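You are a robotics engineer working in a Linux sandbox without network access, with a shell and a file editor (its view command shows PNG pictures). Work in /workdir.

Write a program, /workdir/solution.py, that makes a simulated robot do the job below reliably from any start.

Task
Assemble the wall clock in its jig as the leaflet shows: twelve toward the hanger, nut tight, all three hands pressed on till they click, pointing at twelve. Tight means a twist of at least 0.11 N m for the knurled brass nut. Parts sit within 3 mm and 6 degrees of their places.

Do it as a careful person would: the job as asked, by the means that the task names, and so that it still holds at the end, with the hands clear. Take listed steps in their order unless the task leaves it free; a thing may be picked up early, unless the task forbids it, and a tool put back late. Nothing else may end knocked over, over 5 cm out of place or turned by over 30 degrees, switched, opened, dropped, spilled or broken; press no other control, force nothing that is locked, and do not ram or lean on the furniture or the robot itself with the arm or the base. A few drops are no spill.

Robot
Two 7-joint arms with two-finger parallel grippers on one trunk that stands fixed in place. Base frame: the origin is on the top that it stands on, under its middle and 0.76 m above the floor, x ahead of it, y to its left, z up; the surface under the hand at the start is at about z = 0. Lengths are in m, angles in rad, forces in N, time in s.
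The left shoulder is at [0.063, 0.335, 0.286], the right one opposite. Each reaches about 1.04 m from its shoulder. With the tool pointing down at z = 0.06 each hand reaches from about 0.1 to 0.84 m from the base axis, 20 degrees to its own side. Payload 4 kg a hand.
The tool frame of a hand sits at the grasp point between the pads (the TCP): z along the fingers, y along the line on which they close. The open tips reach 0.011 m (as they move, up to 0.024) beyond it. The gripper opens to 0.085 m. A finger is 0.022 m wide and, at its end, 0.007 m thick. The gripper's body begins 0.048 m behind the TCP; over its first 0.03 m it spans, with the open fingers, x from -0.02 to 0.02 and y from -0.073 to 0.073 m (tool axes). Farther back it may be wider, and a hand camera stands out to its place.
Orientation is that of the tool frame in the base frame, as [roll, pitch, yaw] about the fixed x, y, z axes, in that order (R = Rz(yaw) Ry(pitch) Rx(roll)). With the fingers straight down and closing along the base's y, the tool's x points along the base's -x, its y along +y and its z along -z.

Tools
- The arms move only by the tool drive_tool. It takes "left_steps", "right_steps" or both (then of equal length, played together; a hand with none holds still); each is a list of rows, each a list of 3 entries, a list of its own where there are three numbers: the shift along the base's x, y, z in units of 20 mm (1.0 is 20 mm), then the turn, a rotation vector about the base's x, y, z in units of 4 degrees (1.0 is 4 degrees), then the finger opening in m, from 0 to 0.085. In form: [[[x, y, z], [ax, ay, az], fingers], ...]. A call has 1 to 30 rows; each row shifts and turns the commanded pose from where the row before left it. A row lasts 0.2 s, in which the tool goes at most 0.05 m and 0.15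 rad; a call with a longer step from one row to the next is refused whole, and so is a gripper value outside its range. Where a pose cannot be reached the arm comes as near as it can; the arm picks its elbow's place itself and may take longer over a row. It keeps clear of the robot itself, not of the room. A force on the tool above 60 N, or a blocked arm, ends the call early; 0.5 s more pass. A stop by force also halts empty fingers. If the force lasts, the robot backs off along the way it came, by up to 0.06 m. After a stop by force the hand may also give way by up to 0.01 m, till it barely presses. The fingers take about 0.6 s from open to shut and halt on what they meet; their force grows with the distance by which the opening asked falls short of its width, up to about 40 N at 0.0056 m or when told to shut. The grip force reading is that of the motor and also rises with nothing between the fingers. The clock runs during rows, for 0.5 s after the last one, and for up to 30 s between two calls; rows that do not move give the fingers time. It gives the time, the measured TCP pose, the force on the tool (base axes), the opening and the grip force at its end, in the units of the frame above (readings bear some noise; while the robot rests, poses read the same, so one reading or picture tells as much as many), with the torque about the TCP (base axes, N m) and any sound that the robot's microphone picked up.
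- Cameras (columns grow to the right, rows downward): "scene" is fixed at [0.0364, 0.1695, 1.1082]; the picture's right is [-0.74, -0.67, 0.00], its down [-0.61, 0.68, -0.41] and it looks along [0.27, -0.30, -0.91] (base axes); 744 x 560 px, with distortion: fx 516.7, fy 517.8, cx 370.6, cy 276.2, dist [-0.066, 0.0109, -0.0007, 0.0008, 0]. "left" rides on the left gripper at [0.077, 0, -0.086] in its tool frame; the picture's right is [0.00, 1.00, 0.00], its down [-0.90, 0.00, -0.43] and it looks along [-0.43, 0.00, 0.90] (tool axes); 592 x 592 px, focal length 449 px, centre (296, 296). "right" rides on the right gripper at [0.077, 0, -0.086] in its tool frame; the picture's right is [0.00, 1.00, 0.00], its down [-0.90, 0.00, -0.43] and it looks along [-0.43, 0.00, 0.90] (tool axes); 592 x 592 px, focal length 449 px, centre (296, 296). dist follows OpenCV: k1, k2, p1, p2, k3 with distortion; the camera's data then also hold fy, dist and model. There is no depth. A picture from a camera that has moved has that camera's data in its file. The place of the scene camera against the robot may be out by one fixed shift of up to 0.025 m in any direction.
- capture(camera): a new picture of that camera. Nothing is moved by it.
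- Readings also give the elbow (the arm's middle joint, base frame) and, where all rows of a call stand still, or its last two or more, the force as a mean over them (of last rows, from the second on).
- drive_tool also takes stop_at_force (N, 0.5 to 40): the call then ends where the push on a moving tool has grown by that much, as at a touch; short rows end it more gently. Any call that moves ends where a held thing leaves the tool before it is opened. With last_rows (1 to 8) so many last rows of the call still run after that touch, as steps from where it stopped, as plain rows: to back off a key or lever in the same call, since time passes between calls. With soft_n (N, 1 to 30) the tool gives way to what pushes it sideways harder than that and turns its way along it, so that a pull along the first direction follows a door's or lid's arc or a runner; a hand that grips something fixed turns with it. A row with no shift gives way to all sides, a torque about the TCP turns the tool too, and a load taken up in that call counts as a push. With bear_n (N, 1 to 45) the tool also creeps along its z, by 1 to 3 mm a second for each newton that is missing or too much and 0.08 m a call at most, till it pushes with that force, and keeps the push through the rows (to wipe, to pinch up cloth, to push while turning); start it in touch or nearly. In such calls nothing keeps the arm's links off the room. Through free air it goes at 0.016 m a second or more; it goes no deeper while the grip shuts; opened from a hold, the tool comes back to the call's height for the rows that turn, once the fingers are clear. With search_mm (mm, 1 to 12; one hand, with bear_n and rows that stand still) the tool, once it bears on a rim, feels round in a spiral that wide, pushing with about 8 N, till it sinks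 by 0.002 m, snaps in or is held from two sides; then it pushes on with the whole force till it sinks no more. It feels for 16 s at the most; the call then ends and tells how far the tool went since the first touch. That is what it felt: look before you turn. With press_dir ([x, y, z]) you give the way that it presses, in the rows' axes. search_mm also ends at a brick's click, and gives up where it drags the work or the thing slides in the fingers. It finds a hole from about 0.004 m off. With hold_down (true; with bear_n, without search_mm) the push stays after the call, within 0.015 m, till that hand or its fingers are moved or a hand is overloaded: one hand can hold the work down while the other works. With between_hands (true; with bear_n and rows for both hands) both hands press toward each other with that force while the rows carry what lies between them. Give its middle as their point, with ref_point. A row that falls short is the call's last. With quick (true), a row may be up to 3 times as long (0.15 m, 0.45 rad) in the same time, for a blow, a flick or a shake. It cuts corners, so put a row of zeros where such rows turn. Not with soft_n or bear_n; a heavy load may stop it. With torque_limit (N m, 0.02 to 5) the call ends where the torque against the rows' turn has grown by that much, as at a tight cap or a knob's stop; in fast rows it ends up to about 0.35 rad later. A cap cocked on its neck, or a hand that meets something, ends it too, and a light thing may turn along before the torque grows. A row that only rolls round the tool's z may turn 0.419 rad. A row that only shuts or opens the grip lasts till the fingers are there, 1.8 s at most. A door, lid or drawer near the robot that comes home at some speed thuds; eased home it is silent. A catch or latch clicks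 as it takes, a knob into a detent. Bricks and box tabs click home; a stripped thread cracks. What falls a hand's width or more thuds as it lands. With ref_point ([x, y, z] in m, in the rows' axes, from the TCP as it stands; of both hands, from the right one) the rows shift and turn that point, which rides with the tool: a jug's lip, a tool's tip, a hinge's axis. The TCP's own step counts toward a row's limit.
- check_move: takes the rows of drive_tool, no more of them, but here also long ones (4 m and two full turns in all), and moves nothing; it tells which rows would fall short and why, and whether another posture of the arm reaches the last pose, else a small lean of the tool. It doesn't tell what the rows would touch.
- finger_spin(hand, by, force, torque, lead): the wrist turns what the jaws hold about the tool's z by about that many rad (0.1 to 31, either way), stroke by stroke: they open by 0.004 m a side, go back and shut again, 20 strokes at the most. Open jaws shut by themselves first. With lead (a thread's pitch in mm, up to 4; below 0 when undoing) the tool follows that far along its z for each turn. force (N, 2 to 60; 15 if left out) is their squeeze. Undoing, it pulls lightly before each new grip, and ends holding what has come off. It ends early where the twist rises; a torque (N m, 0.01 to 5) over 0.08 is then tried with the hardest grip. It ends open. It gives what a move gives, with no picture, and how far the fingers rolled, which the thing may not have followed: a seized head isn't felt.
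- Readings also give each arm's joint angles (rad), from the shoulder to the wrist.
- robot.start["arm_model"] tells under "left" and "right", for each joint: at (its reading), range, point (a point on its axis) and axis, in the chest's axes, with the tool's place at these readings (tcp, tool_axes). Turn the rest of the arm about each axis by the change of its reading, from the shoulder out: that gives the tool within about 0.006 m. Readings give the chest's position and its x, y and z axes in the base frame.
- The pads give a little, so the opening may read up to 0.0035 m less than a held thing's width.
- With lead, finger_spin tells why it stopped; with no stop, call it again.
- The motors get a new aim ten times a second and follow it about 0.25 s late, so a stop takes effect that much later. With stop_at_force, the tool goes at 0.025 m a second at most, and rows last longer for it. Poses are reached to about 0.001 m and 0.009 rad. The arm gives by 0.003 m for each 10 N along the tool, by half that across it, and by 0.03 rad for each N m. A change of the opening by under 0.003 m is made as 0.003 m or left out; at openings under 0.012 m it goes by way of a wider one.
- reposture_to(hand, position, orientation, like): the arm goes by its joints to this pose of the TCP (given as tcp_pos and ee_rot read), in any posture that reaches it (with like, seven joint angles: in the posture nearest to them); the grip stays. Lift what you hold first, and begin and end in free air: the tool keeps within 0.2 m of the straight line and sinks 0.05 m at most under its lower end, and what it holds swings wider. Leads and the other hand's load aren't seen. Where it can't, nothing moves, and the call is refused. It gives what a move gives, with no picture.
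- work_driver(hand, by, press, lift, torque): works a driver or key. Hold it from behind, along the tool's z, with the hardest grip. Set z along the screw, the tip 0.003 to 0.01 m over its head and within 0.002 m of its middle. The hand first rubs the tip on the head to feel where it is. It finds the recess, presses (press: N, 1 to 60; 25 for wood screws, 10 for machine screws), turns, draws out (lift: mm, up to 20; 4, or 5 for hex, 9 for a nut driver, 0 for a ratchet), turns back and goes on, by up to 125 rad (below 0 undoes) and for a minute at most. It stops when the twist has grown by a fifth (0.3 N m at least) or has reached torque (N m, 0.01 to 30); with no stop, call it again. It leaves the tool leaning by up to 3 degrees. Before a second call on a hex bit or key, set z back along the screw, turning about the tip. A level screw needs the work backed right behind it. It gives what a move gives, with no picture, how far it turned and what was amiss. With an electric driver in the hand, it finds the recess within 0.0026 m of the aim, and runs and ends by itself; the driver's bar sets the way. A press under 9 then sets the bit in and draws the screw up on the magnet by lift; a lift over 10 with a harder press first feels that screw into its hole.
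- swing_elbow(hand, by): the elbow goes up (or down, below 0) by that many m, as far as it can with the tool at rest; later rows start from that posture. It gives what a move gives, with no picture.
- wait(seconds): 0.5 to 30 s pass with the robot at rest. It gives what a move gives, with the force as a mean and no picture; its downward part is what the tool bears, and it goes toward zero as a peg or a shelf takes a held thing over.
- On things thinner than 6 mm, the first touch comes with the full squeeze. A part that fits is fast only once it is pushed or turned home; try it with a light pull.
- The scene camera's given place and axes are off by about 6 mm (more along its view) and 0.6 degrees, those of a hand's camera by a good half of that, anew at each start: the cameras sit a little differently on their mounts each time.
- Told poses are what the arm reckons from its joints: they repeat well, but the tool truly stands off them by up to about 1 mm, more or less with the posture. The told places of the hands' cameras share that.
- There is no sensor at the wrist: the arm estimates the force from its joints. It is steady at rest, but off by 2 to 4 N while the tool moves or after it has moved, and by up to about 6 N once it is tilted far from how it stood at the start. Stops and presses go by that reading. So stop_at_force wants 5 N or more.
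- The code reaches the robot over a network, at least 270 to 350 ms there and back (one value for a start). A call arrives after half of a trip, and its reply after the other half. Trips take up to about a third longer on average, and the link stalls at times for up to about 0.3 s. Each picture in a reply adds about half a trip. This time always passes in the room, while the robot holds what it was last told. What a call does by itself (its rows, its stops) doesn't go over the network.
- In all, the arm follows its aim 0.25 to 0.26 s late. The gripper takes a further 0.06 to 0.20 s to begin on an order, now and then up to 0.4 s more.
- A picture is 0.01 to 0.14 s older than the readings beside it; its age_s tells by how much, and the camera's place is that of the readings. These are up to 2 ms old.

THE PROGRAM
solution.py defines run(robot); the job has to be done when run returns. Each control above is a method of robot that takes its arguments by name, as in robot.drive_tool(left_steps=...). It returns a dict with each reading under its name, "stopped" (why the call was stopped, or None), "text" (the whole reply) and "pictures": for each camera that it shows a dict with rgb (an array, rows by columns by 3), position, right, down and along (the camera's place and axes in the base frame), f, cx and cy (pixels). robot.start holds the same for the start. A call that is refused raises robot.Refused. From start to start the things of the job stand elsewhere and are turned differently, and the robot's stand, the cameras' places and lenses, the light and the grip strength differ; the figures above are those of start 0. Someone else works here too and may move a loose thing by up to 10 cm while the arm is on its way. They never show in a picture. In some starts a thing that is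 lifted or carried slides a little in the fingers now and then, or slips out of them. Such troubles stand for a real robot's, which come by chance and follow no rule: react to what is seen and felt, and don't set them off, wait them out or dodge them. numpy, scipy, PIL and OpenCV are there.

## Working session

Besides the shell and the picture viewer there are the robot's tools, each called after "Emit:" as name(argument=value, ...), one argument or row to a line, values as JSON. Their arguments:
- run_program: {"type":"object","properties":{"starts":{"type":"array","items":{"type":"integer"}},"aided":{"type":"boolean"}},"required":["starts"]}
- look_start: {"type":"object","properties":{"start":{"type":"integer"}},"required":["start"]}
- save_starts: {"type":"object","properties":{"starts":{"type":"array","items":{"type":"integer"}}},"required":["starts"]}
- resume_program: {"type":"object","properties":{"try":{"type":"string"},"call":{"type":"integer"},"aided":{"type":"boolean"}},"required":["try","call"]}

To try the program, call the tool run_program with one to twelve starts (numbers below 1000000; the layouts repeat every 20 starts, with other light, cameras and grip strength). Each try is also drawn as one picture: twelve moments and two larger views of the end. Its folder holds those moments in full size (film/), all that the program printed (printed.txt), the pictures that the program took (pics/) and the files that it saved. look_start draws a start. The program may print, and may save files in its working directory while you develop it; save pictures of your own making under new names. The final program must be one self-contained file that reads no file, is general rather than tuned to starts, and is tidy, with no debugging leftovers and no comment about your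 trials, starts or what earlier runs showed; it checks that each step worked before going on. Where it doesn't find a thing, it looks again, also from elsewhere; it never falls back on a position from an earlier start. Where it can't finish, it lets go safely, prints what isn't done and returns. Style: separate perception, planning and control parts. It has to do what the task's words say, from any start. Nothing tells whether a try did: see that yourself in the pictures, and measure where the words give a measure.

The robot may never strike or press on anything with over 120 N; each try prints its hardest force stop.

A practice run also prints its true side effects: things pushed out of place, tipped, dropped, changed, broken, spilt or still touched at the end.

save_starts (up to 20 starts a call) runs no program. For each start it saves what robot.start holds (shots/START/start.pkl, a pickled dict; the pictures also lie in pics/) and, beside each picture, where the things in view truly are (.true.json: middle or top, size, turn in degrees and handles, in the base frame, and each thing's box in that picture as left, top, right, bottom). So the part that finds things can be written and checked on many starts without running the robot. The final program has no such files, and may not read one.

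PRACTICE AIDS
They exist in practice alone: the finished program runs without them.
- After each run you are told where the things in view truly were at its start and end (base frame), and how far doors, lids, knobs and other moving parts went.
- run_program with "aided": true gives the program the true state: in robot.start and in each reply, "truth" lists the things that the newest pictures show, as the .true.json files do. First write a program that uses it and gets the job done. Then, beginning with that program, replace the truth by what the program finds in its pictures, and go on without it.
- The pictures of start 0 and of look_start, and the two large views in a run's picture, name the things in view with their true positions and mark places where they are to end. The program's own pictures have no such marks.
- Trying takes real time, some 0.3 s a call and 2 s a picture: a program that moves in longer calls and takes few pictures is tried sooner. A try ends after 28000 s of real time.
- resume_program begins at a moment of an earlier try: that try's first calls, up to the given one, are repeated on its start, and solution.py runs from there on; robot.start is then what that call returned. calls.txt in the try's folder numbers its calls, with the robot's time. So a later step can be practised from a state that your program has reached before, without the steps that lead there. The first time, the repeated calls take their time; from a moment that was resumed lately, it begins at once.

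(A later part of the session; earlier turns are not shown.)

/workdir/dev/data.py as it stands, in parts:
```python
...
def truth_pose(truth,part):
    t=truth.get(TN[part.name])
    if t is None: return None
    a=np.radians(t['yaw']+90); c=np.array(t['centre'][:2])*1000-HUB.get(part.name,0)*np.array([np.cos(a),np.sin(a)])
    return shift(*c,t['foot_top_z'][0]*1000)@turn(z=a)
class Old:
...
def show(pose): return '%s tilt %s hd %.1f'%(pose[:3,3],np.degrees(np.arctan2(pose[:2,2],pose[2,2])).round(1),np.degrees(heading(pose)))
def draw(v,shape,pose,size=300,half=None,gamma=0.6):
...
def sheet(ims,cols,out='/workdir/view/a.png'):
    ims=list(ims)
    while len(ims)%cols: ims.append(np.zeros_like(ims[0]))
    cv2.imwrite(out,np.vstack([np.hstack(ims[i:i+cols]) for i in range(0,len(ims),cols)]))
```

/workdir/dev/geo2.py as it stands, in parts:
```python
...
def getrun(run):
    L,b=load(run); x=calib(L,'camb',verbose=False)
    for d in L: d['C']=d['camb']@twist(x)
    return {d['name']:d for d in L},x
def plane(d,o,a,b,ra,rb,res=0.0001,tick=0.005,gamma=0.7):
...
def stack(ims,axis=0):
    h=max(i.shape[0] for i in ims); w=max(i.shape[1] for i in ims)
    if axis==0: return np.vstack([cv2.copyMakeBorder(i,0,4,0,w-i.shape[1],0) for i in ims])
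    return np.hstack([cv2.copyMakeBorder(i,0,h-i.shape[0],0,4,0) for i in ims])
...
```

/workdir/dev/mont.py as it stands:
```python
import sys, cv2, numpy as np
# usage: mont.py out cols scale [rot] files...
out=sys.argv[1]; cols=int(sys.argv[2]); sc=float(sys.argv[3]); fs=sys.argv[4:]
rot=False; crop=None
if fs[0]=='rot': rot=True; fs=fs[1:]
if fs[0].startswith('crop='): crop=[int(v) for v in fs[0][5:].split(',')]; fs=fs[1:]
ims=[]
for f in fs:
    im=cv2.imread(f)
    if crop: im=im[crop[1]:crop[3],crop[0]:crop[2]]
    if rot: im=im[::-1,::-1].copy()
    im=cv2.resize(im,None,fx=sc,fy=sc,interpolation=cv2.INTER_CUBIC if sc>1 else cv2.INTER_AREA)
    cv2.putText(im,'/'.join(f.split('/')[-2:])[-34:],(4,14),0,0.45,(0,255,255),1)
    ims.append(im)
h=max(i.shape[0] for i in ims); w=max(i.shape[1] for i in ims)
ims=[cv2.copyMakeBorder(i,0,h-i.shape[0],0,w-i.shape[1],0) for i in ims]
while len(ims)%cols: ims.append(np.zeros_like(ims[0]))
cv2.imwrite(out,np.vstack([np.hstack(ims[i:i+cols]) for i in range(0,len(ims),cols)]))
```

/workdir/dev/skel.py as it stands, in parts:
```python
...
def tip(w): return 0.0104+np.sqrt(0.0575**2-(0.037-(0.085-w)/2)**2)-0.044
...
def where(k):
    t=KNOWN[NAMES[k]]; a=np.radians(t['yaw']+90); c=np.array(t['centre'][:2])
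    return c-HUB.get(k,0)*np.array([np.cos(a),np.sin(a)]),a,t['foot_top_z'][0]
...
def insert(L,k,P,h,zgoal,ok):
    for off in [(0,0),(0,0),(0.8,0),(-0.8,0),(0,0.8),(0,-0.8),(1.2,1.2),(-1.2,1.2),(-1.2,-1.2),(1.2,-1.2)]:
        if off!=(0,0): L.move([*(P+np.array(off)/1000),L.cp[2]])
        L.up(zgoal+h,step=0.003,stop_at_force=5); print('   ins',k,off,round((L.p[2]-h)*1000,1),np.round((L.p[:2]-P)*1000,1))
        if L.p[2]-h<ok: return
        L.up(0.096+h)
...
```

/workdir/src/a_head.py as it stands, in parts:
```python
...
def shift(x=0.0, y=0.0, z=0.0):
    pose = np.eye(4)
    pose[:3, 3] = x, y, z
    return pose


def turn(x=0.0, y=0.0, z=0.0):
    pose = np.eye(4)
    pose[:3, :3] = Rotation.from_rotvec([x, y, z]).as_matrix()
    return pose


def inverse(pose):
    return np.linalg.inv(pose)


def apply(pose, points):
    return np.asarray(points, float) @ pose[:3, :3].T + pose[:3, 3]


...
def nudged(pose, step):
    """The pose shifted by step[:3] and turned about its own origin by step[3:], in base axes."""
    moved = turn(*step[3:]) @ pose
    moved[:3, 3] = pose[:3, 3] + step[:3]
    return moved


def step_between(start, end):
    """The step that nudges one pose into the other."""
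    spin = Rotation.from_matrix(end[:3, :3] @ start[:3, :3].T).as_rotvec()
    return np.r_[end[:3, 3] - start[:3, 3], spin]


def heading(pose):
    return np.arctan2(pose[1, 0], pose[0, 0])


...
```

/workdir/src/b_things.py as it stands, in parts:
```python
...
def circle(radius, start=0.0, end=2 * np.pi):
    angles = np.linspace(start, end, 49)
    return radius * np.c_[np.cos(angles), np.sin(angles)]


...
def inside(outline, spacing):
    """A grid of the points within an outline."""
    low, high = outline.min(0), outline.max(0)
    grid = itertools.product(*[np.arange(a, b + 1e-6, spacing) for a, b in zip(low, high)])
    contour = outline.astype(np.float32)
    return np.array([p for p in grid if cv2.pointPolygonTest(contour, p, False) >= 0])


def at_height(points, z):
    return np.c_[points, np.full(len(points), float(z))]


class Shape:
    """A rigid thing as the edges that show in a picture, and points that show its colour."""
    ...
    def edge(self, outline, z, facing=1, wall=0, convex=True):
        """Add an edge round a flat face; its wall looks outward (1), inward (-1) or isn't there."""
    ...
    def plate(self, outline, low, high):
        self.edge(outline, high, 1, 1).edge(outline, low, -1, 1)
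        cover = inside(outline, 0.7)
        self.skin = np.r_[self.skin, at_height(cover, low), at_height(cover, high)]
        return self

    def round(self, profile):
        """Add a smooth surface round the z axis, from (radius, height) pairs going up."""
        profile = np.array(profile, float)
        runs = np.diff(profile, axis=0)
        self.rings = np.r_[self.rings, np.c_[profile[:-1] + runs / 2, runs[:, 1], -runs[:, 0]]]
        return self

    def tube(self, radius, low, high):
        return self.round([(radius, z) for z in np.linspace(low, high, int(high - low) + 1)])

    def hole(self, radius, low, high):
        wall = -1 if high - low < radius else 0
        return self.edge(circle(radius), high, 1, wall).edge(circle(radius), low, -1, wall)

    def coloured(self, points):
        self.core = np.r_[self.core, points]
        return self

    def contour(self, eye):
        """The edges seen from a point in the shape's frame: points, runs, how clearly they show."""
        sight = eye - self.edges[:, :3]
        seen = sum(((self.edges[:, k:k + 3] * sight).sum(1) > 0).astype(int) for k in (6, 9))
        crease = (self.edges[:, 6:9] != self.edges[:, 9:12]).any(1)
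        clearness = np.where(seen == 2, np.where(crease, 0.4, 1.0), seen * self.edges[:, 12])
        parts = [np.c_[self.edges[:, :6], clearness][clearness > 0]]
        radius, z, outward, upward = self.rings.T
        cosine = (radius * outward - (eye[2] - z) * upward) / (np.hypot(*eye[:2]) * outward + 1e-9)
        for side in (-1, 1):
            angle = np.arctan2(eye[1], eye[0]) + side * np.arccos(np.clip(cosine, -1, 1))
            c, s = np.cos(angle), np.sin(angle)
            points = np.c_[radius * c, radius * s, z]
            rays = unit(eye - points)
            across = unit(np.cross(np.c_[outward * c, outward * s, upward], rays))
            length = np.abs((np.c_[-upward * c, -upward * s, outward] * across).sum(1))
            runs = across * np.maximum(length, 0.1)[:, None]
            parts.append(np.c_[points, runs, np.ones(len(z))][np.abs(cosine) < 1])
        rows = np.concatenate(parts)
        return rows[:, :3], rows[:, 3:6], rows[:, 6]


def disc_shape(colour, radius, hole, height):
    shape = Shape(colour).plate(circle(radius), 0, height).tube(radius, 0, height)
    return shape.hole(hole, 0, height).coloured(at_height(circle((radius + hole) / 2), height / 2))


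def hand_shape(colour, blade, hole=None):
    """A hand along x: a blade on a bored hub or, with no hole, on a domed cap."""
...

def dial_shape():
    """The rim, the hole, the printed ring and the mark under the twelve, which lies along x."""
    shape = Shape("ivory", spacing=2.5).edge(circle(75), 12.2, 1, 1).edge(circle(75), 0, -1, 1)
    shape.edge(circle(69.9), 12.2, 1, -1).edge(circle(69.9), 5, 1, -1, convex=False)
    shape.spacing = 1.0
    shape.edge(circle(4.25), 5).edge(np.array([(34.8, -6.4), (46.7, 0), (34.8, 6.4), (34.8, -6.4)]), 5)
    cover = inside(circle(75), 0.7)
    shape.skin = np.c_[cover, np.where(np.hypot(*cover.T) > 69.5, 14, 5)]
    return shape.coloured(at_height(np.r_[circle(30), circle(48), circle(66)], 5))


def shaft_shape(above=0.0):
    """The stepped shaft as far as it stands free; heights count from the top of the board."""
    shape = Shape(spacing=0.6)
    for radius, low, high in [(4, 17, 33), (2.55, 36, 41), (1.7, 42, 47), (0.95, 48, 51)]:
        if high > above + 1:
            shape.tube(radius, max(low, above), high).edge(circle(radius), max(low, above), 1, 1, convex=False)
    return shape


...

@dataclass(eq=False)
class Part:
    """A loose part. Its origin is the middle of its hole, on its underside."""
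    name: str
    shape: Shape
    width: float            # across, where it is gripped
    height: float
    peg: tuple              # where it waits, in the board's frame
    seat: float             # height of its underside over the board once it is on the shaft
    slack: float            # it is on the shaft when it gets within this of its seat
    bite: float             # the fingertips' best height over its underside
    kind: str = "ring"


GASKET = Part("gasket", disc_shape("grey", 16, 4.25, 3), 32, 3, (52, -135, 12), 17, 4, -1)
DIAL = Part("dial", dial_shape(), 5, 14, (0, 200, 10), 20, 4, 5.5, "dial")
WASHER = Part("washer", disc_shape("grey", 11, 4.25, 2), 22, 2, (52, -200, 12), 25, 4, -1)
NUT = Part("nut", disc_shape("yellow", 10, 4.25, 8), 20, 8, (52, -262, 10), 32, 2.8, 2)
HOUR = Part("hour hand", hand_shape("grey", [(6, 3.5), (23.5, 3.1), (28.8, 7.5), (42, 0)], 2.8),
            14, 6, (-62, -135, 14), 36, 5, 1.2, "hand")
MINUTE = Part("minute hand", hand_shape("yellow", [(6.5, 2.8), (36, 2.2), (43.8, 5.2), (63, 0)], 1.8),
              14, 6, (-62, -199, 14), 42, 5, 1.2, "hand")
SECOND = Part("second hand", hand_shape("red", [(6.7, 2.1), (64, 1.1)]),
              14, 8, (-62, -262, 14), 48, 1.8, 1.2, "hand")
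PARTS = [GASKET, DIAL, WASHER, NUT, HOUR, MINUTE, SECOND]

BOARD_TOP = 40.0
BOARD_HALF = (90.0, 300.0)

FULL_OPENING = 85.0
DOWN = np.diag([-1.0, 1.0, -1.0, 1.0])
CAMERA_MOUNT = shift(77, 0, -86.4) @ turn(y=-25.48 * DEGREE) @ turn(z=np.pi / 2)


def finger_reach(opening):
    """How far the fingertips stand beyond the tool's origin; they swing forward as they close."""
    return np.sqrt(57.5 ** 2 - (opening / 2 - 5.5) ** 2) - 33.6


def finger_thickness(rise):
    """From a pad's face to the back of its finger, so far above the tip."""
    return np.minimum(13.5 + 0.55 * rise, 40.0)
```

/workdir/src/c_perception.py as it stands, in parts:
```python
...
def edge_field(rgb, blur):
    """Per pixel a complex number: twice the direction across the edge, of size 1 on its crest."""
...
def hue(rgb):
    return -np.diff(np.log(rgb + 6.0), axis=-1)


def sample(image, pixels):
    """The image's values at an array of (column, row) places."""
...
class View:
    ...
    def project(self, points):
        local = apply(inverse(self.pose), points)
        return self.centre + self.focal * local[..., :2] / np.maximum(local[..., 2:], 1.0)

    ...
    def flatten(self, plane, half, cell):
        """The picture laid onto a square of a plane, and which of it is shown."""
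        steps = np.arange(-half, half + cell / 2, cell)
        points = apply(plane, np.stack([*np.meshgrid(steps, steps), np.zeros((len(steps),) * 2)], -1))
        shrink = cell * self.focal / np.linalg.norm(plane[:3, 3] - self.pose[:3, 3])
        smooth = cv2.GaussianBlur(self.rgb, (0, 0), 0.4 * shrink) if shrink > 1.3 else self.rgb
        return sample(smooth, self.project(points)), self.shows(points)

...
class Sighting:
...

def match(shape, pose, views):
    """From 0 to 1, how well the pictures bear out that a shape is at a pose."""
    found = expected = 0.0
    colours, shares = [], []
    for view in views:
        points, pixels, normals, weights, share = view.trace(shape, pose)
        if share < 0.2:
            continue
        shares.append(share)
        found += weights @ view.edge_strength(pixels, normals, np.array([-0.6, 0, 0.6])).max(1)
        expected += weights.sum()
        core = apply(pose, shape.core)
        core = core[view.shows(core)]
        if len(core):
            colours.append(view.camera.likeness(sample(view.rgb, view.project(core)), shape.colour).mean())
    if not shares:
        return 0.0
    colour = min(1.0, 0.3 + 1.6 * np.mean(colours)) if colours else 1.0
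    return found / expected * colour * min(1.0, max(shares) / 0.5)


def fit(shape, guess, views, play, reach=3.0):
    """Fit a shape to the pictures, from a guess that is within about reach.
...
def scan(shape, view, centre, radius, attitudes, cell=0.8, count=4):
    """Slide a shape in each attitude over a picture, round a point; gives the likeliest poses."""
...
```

View /workdir/view/a.png

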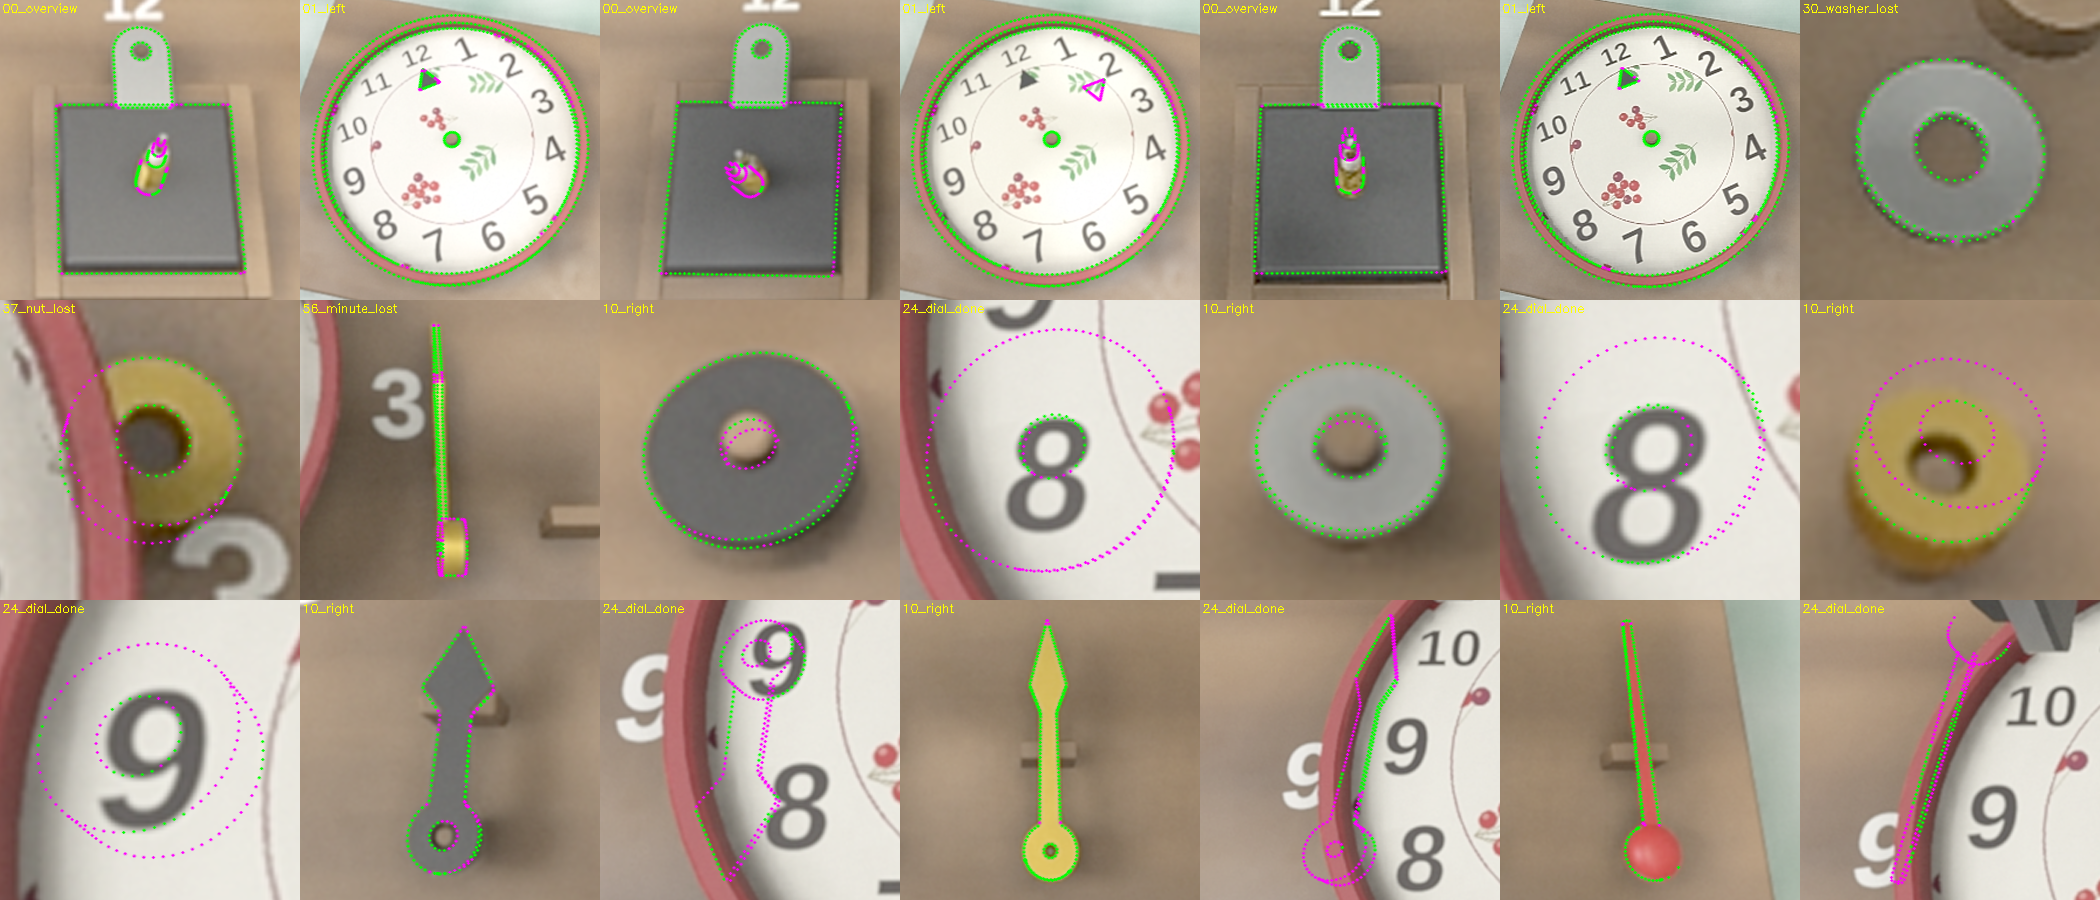

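```bash
cd /workdir; python - <<'E'
import sys; sys.path.insert(0,'dev')
from data import *
for run in ['013_start113','013_start102']:
  D=Old(run)
  for d in D.L:
    if any(k in d['name'] for k in('overview','04_cal','06_cal','shaft_top','nut_near','spin','minute_near')): print(d['name'],(d['p']*1000).round(),'hd %.0f'%np.degrees(np.arctan2(-d['R'][1,0],-d['R'][0,0])),np.round(d['q'],1))
from geo2 import getrun,plane,stack
V,x=getrun('runs/013_start113'); B=np.array([0.305,0.03,0])
a=plane(V['67_end'],B+[0,0,0.05],[0,-1,0],[1,0,0],[-0.25,-0.08],[-0.09,0.09],res=0.0003,tick=0.01)
b=plane(V['59_second_above'],B+[0,0,0.052],[0,-1,0],[1,0,0],[0.12,0.29],[-0.09,0.09],res=0.0003,tick=0.01)
c=plane(V['00_overview'],B+[0,0,0.052],[0,-1,0],[1,0,0],[-0.07,0.07],[-0.09,0.09],res=0.0003,tick=0.01)
cv2.imwrite('view/a.png',stack([a,c,b],1))
E
python dev/mont.py view/b.png 3 0.8 runs/013_start113/film/$(ls runs/013_start113/film | sed -n 4p) runs/013_start113/film/$(ls runs/013_start113/film | sed -n 12p) runs/013_start113/21_dial_lift.png
```

```text
00_overview [250.  80. 320.] hd -0 [ 0.7  0.  -0.2  1.8  0.   1.3  2.2]
04_cal [335. 180. 130.] hd 10 [ 0.5  0.3  0.   2.2 -0.   0.7  2.5]
06_cal [325. 250. 140.] hd 95 [ 0.6  0.2  0.4  2.3 -0.1  0.7  1.4]
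09_shaft_top [376.  30. 135.] hd 0 [ 0.8  0.5  0.   1.8 -0.   0.8  2.4]
33_nut_near [ 357. -232.   91.] hd 0 [ 1.1  1.   0.   1.  -0.   1.2  2.1]
38_nut_spin [306.  32.  97.] hd -90 [ 0.1  0.8 -1.2  2.   1.   1.   2.9]
39_nut_spin [305.  30.  96.] hd -66 [ 0.2  0.8 -1.1  2.   0.9  1.   2.5]
40_nut_spin [306.  31.  95.] hd -42 [ 0.2  0.8 -1.   2.   0.8  0.9  2.2]
41_nut_spin [306.  30.  95.] hd 50 [ 0.4  0.6 -0.6  2.   0.5  0.7  0.9]
52_minute_near [ 242. -170.   94.] hd 0 [ 0.8  0.9 -0.8  1.5  0.7  1.1  1.4]
00_overview [250.  80. 321.] hd -0 [ 0.6  0.  -0.3  1.8  0.   1.3  2.2]
04_cal [285. 279. 130.] hd 10 [ 0.5  0.1  0.3  2.4 -0.1  0.6  2.8]
06_cal [276. 350. 140.] hd 95 [ 0.4  0.1  0.5  2.5 -0.1  0.6  1.7]
09_shaft_top [326. 130. 135.] hd 0 [ 0.8  0.3  0.2  2.1 -0.1  0.7  2.6]
33_nut_near [ 308. -131.   92.] hd 0 [ 1.1  0.7  0.1  1.5 -0.1  0.9  2.2]
38_nut_spin [255. 131.  95.] hd -110 [-0.1  0.9 -1.4  2.3  1.1  1.   3.1]
39_nut_spin [255. 130.  94.] hd -86 [-0.1  0.8 -1.4  2.3  1.   0.9  2.7]
40_nut_spin [256. 130.  93.] hd -62 [-0.1  0.7 -1.3  2.3  1.   0.9  2.4]
41_nut_spin [256. 130.  92.] hd 48 [ 0.2  0.4 -0.7  2.3  0.6  0.6  0.9]
52_minute_near [193. -69.  94.] hd -0 [ 0.7  0.7 -0.9  1.9  0.7  0.9  1.2]
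58_minute_near [242.  -1.  81.] hd 89 [ 0.7  0.6 -0.5  2.   0.5  0.6  0.1]
63_minute_near [242.  -1.  81.] hd 89 [ 0.7  0.6 -0.5  2.   0.5  0.6  0.1]
68_minute_near [241.  -1.  81.] hd 89 [ 0.7  0.6 -0.5  2.   0.5  0.6  0.1]
```

View /workdir/view/a.png

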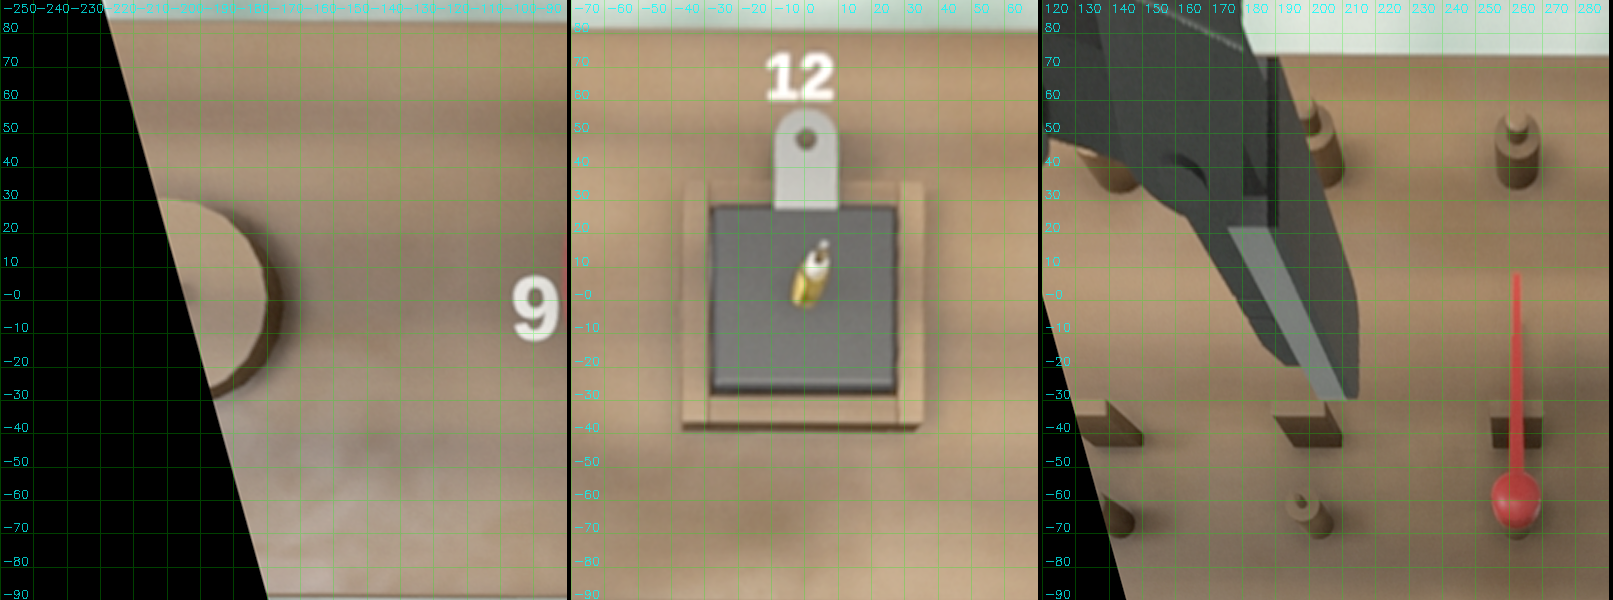

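View /workdir/view/b.png

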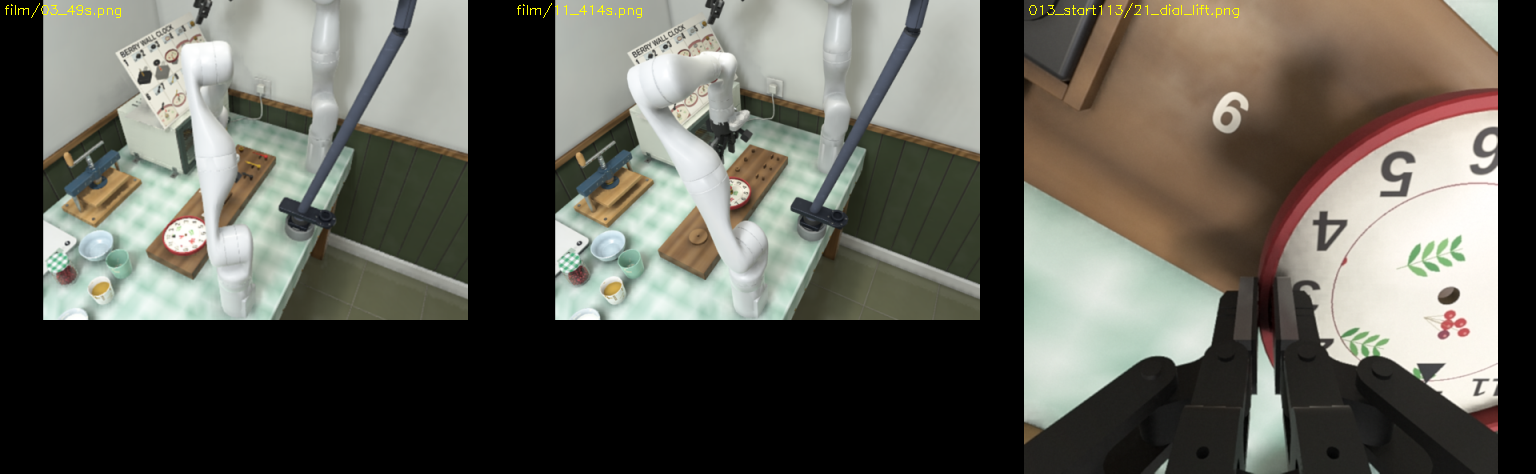

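```bash
cd /workdir; python - <<'E'
s=open('src/b_things.py').read()
s=s.replace('''def disc_shape(colour, radius, hole, height):
    shape = Shape(colour).plate(circle(radius), 0, height).tube(radius, 0, height)
    return shape.hole(hole, 0, height).coloured(at_height(circle((radius + hole) / 2), height / 2))
''','''def ring_shape(colour, radius, low, high):
    shape = Shape(colour).plate(circle(radius), low, high).tube(radius, low, high)
    return shape.hole(4.3, low, high).coloured(at_height(circle(radius / 2 + 2.15), (low + high) / 2))
''')
s=s.replace('disc_shape("grey", 16, 4.25, 3)','ring_shape("grey", 16, 0, 3)').replace('disc_shape("grey", 11, 4.25, 2)','ring_shape("grey", 11.1, 0.5, 1.5)').replace('disc_shape("yellow", 10, 4.25, 8)','ring_shape("yellow", 10, 0, 8)')
s=s.replace("np.where(crease, 0.4, 1.0)","np.where(crease, 0.3, 1.0)")
a=s.index('def dial_shape():'); b=s.index('def shaft_shape')
s=s[:a]+'''def dial_shape():
    """The dial's rim and hole; its twelve lies along x. The print is learnt from pictures."""
    shape = Shape("ivory").edge(circle(4.3), 5)
    shape.spacing = 2.5
    shape.edge(circle(75), 12.2, 1, 1).edge(circle(75), 0, -1, 1)
    shape.edge(circle(69.9), 12.2, 1, -1).edge(circle(69.9), 5, 1, -1, convex=False)
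    cover = inside(circle(75), 0.7)
    shape.skin = np.r_[np.c_[cover, np.where(np.hypot(*cover.T) > 69.5, 14, 5)], at_height(cover[::7], 0)]
    return shape.coloured(at_height(np.r_[circle(30), circle(48), circle(66)], 5))


def twelve_mark_shape():
    """The black triangle under the dial's twelve."""
    outline = np.array([(34.9, -6.3), (46.8, 0), (34.9, 6.3), (34.9, -6.3)])
    return Shape("grey").edge(outline, 5).coloured(at_height(circle(2) + (39, 0), 5))


'''+s[b:]
a=s.index('@dataclass(eq=False)'); b=s.index('FULL_OPENING')
s=s[:a]+'''@dataclass(eq=False)
class Part:
    """A loose part. Its origin is the middle of its hole, on its underside."""
    name: str
    kind: str
    shape: Shape
    width: float            # across, where it is gripped
    height: float           # of the wall that is gripped
    bite: float             # the fingertips' best height over its underside
    peg: tuple              # where it waits, in the board's frame
    foot: float             # radius of that peg's foot
    seat: float             # height of its underside over the board once it is on the shaft
    slack: float            # it is on the shaft when it gets within this of its seat


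HOUR_BLADE = [(6, 3.5), (23.5, 3.1), (28.8, 7.5), (42, 0)]
MINUTE_BLADE = [(6.5, 2.8), (36, 2.2), (43.8, 5.2), (63, 0)]
SECOND_BLADE = [(6.7, 2.1), (64, 1.1)]

GASKET = Part("gasket", "ring", ring_shape("grey", 16, 0, 3), 32, 3, -0.5, (52, -135, 12), 9.5, 17, 4)
DIAL = Part("dial", "dial", dial_shape(), 6, 14, 6, (0, 200, 10), 31, 20, 4)
WASHER = Part("washer", "ring", ring_shape("grey", 11.1, 0.5, 1.5), 22, 2, -1, (52, -200, 12), 7, 25, 4)
NUT = Part("nut", "ring", ring_shape("yellow", 10, 0, 8), 20, 8, 2, (52, -262, 10), 7, 27, 8)
HOUR = Part("hour hand", "hand", hand_shape("grey", HOUR_BLADE, 2.8), 14, 6, 1.4, (-62, -135, 14), 5, 36, 5)
MINUTE = Part("minute hand", "hand", hand_shape("yellow", MINUTE_BLADE, 1.8), 14, 6, 1.4, (-62, -199, 14), 5, 42, 5)
SECOND = Part("second hand", "hand", hand_shape("red", SECOND_BLADE), 14, 6, 1.4, (-62, -262, 14), 5, 48, 1.9)
PARTS = [GASKET, DIAL, WASHER, NUT, HOUR, MINUTE, SECOND]

BOARD_TOP = 40.0
BOARD_HALF = (90, 300)
SHAFT_TOP = 52.0

'''+s[b:]
s=s.replace('''def finger_thickness(rise):
    """From a pad's face to the back of its finger, so far above the tip."""
    return np.minimum(13.5 + 0.55 * rise, 40.0)
''','''def gripper_points(opening, sweep=0.0):
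    """Points on the gripper's underside, with the room that each finger sweeps as it closes."""
    pad = itertools.product(np.linspace(-11, 11, 12), np.linspace(-sweep, 7, 6), [0])
    sides = itertools.product((-11, 11), (0, 7), range(3, 40, 4))
    rib = [(x, min(7 + 2.6 * rise, 12.5 + 0.5 * rise), rise + 1.5)
           for x in (-8, -4, 0, 4, 8) for rise in (1, *range(2, 41, 3))]
    links = itertools.product(range(-20, 21, 10), range(0, 41, 8), [42])
    x, out, rise = np.array([*pad, *sides, *rib, *links]).T
    finger = np.c_[x, out + opening / 2, finger_reach(opening) - rise]
    camera = list(itertools.product((55, 100), (-45, 0, 45), [-70]))
    return np.r_[finger, finger * (1, -1, 1), camera]
''')
open('src/b_things.py','w').write(s)

s=open('src/c_perception.py').read()
s=s.replace('def match(shape, pose, views):','def match(shape, pose, views, slop=0.6):').replace("np.array([-0.6, 0, 0.6])","np.linspace(-slop, slop, 5)")
s+='''def headings(count):
    return [turn(z=2 * np.pi * k / count) for k in range(count)]


def attitudes(part, thorough):
    """The ways in which a part may lie, in groups that are searched for one by one."""
    def leaning(angles, ways):
        return [way @ turn(y=angle * DEGREE) for angle in angles for way in ways]

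    if part.kind == "dial":
        return [[np.eye(4)], leaning((12, 24, 36), headings(12))]
    if part.kind == "ring":
        return [[np.eye(4)], leaning((25, 50), headings(8)), leaning([90], headings(24)[:12])]
    rolls = (0, 90, -90, 180, 45, -45) if thorough else (0, 90, -90)
    pitches = (3, -28, 28) if thorough else (3,)
    return [[lean @ turn(x=roll * DEGREE) for lean in leaning(pitches, headings(48))] for roll in rolls]


def best_of(sightings):
    return max(sightings, key=lambda sighting: sighting.score, default=Sighting(np.eye(4), 0.0))


def turned_to_match(shape, pose, views):
    """The pose turned about its own axis to where the shape matches best."""
    return max((pose @ way for way in headings(180)), key=lambda p: match(shape, p, views, 1.5))


def recognise(part, views, centre, radius, thorough):
    """Search round a point for a part lying in any way; more views than one give its depth."""
    cell = 1.5 if part.kind == "dial" else 0.8
    sightings = []
    for view, group in itertools.product(views, attitudes(part, thorough)):
        for pose in scan(part.shape, view, centre, radius, group, cell, 2):
            if len(views) > 1:
                ray = pose[:3, 3] - view.pose[:3, 3]
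                deeper = [shift(*(ray * z / ray[2])) @ pose for z in np.arange(-15, 15.1, 1.25) * cell / 0.8]
                pose = max(deeper, key=lambda p: match(part.shape, p, views, 3.0))
            sightings.append(fit(part.shape, pose, views, (5, 5, 5, 15, 10), 3 * cell))
    best = best_of(sightings)
    if part.kind == "ring" and best.pose[2, 2] < 0:
        best.pose = best.pose @ shift(z=part.height) @ turn(x=np.pi)
    return best_of([best, fit(part.shape, best.pose, views, (5, 5, 5, 15, 10), 1.5)])


def follow_marks(views, face, levels):
    """Where the same marks of the dial's face lie in each picture, and which of them were found."""
    half, cell = 80, 0.4
    flats = []
    for view in views:
        rgb, shown = view.flatten(face, half, cell)
        grey = rgb.mean(2)
        even = cv2.GaussianBlur(grey, (0, 0), 1.0) / (cv2.GaussianBlur(grey, (0, 0), 14) + 10)
        flats.append((np.clip(150 * even, 0, 255).astype(np.uint8), cv2.erode(np.uint8(shown), np.ones((21, 21)))))
    radius = np.hypot(*(np.indices(flats[0][0].shape) * cell - half))
    mask = np.uint8((radius > 12) & (radius < 60)) * flats[0][1]
    marks = cv2.goodFeaturesToTrack(flats[0][0], 80, 0.05, 12, mask=mask, blockSize=9)
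    if marks is None:
        return None, np.zeros((len(views), 0), bool)
    pixels, found = [], []
    for view, (flat, shown) in zip(views, flats):
        places, status, error = cv2.calcOpticalFlowPyrLK(flats[0][0], flat, marks, None, maxLevel=levels)
        pixels.append(view.project(apply(face, at_height(places[:, 0] * cell - half, 0))))
        found.append((status[:, 0] > 0) & (error[:, 0] < 12) & (sample(shown, places[:, 0]) > 0))
    return pixels, np.array(found)


def calibrate(camera, views, face):
    """Correct the camera's seat till all views agree on a level face, whose height is found too.

    Returns that face and the disagreement that is left, in mm.
    """
    def seat(x):
        return nudged(CAMERA_MOUNT, np.r_[x[:2], 0, x[3:] / 200])

    def disagreement(x):
        camera.mount = seat(x)
        rays = np.array([view.rays(p) for view, p in zip(views, pixels)])
        eyes = np.array([view.pose[:3, 3] for view in views])[:, None]
        places = (eyes + rays * (x[2] - eyes[..., 2:]) / rays[..., 2:])[..., :2]
        middle = (places * found[..., None]).sum(0) / np.maximum(found.sum(0), 1)[:, None]
        return (places - middle)[found].ravel()

    x = np.array([0, 0, face[2, 3], 0, 0, 0], float)
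    for levels in (4, 2, 1):
        camera.mount = seat(x)
        pixels, found = follow_marks(views, face, levels)
        if found.sum(1).min() < 8:
            return face, np.inf
        x = least_squares(disagreement, x, loss="soft_l1", f_scale=0.2).x
        face = shift(*face[:2, 3], x[2])
    return face, np.median(np.abs(disagreement(x)))


def printed_dial(view, pose):
    """The dial's shape together with the edges of its print, as a view shows them."""
    half, cell = 68, 0.4
    rgb, shown = view.flatten(pose @ shift(z=5), half, cell)
    field = edge_field(rgb, 1.2)
    crests = cv2.Canny(np.uint8(cv2.GaussianBlur(rgb, (0, 0), 1.2)), 40, 90, L2gradient=True) > 0
    rows, columns = np.nonzero(crests & shown & (np.abs(field) > 0.7))
    places, across = np.c_[columns, rows] * cell - half, np.angle(field[rows, columns]) / 2
    keep = (np.hypot(*places.T) > 14) & (np.hypot(*places.T) < 66)
    shape = dial_shape()
    for place, angle in list(zip(places[keep], across[keep]))[::max(1, keep.sum() // 700)]:
        run = 0.7 * np.array([-np.sin(angle), np.cos(angle)])
        shape.edge(np.array([place - run, place + run]), 5)
    return shape


def colour_cast(view, dial):
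    """The hue that the dial's ivory face takes in this camera."""
    return np.median(hue(sample(view.rgb, view.project(apply(dial, DIAL.shape.core)))), axis=0)


'''
open('src/c_perception.py','w').write(s)
E
cat > dev/t7.py <<'E'
from data import *
import time
ims=[]
for run in ['013_start113','013_start102','013_start100','013_start103']:
    D=Old(run); old=D.cam.mount; D.cam.mount=CAMERA_MOUNT; t=time.time()
    r=recognise(DIAL,[D['left']],np.r_[D.B+(10,190),50],60,False); print(run,show(r.pose),r.score,time.time()-t)
    vs=[D[i] for i in range(2,8)]; t=time.time()
    face,e=calibrate(D.cam,vs,shift(*r.pose[:2,3],55)); print(' cal',face[:3,3],'%.3f'%e,(D.cam.mount-old)[:3,3],np.degrees(step_between(old,D.cam.mount)[3:]),time.time()-t)
    d=fit(DIAL.shape,face@shift(z=-5),vs,(8,8,.3,.5,1),8); d=fit(DIAL.shape,d.pose,vs,(8,8,.3,.5,1),2)
    M=twelve_mark_shape(); p=turned_to_match(M,d.pose,vs[:2]); q=fit(M,p,vs,(.01,.01,.01,.01,5)); print(' dial',show(q.pose),d.score,q.score,time.time()-t)
    P=printed_dial(vs[0],q.pose); print(len(P.edges),colour_cast(vs[0],q.pose)*100)
    for n in ['left','dial_grip','dial_over','dial_done']:
        v=D[n]; T=shift(z=face[2,3]-55)@truth_pose(v.truth,DIAL); f=fit(P,T,[v],(3,3,3,3,5)); print('   ',n,show(inverse(T)@f.pose),'%.2f'%f.score)
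        if run=='013_start102': ims.append(draw(v,P,f.pose,450))
    t=time.time(); print('   turned',np.degrees(heading(turned_to_match(P,q.pose@turn(z=1),[D['left']]))),time.time()-t)
sheet(ims,4)
E
python dev/t7.py
```

```text
013_start113 [310.2 233.9  43.8] tilt [-0.8 -0.3] hd 1.6 0.8109200446924376 0.4547896385192871
 cal [310.2 233.9  48.6] 0.066 [-0.1  0.   6.3] [ 0.  0. -0.] 0.7781937122344971
 dial [304.9 230.   43.7] tilt [-0.  -0.3] hd 34.7 0.7902176682362153 0.6100971239452481 1.3486859798431396
1467 [1.7 5. ]
    left [ 0.4  0.2 -0.2] tilt [-0.8 -0.2] hd -0.2 0.73
    dial_grip [-0.1 -0.1  1.3] tilt [ 0.1 -0.7] hd -0.4 0.57
    dial_over [ 0.6 -0.4  0.2] tilt [0.1 0.2] hd -0.2 0.59
    dial_done [-0.7 -0.2 -0.1] tilt [-0.2 -0.3] hd -0.1 0.79
   turned 34.01452225541618 0.2916691303253174
013_start102 [256.  330.4  50.3] tilt [-1.7  5. ] hd -0.1 0.6884532894607795 0.32412123680114746
 cal [256.  330.4  59.4] 0.052 [ 0.  -0.  -4.4] [-0.  0. -0.] 0.7679476737976074
 dial [254.8 329.8  54.6] tilt [ 0.1 -0.3] hd 35.0 0.8020098615305256 0.6071476023647767 1.367318868637085
1463 [1.8 7.9]
    left [-0.1  0.6  0.1] tilt [-0.5 -0.1] hd -0.1 0.75
    dial_grip [-0.7 -0.7  0.5] tilt [ 0.1 -0.5] hd 0.1 0.49
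    dial_over [-1.  -0.6  0.7] tilt [0.1 0.9] hd 0.1 0.51
    dial_done [-0.8 -0.3  0.2] tilt [ 0. -0.] hd 0.2 0.80
   turned 34.24910112912606 0.49169039726257324
013_start100 [301.5 277.5  53.5] tilt [-0.1  0.1] hd -0.6 0.8023802047938992 0.519775390625
 cal [301.5 277.5  58.9] 0.051 [ 0.  -0.  -3.9] [-0. -0.  0.] 1.152374267578125
 dial [304.7 280.3  54.3] tilt [ 0.2 -0.4] hd 34.8 0.7808645639439689 0.6138554167080144 1.9715287685394287
1521 [1.3 7.2]
    left [0.  0.9 0.2] tilt [-0.4 -0.4] hd -0.2 0.75
    dial_grip [-0.2 -0.1  0.4] tilt [ 0.  -0.2] hd -0.2 0.48
    dial_over [-0.5 -0.7  1.2] tilt [0.4 0.7] hd 0.3 0.49
    dial_done [-0.3  0.3  0.4] tilt [ 0.  -0.3] hd -0.6 0.79
   turned 34.127909846670086 0.3412008285522461
013_start103 [252.7 277.5  48.2] tilt [-0.4  0.2] hd -0.5 0.7952645297923646 0.4565720558166504
 cal [252.7 277.5  54.1] 0.087 [-0.  -0.   0.9] [ 0.  0. -0.] 1.0737168788909912
 dial [254.5 280.3  48.7] tilt [ 0.2 -0. ] hd 34.5 0.7677057518255963 0.6103403121112259 1.7453715801239014
1519 [2.5 8.3]
    left [ 0.   0.8 -0.7] tilt [0.  0.1] hd -0.5 0.74
    dial_grip [-0.   0.1  0.3] tilt [ 0.2 -0.6] hd -0.1 0.46
    dial_over [ 0.4  0.1 -0.2] tilt [0.3 0.3] hd -0.3 0.47
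    dial_done [-0.5  0.4 -0.4] tilt [0.4 0.1] hd -0.4 0.76
   turned 33.84450870248174 0.42714500427246094
```

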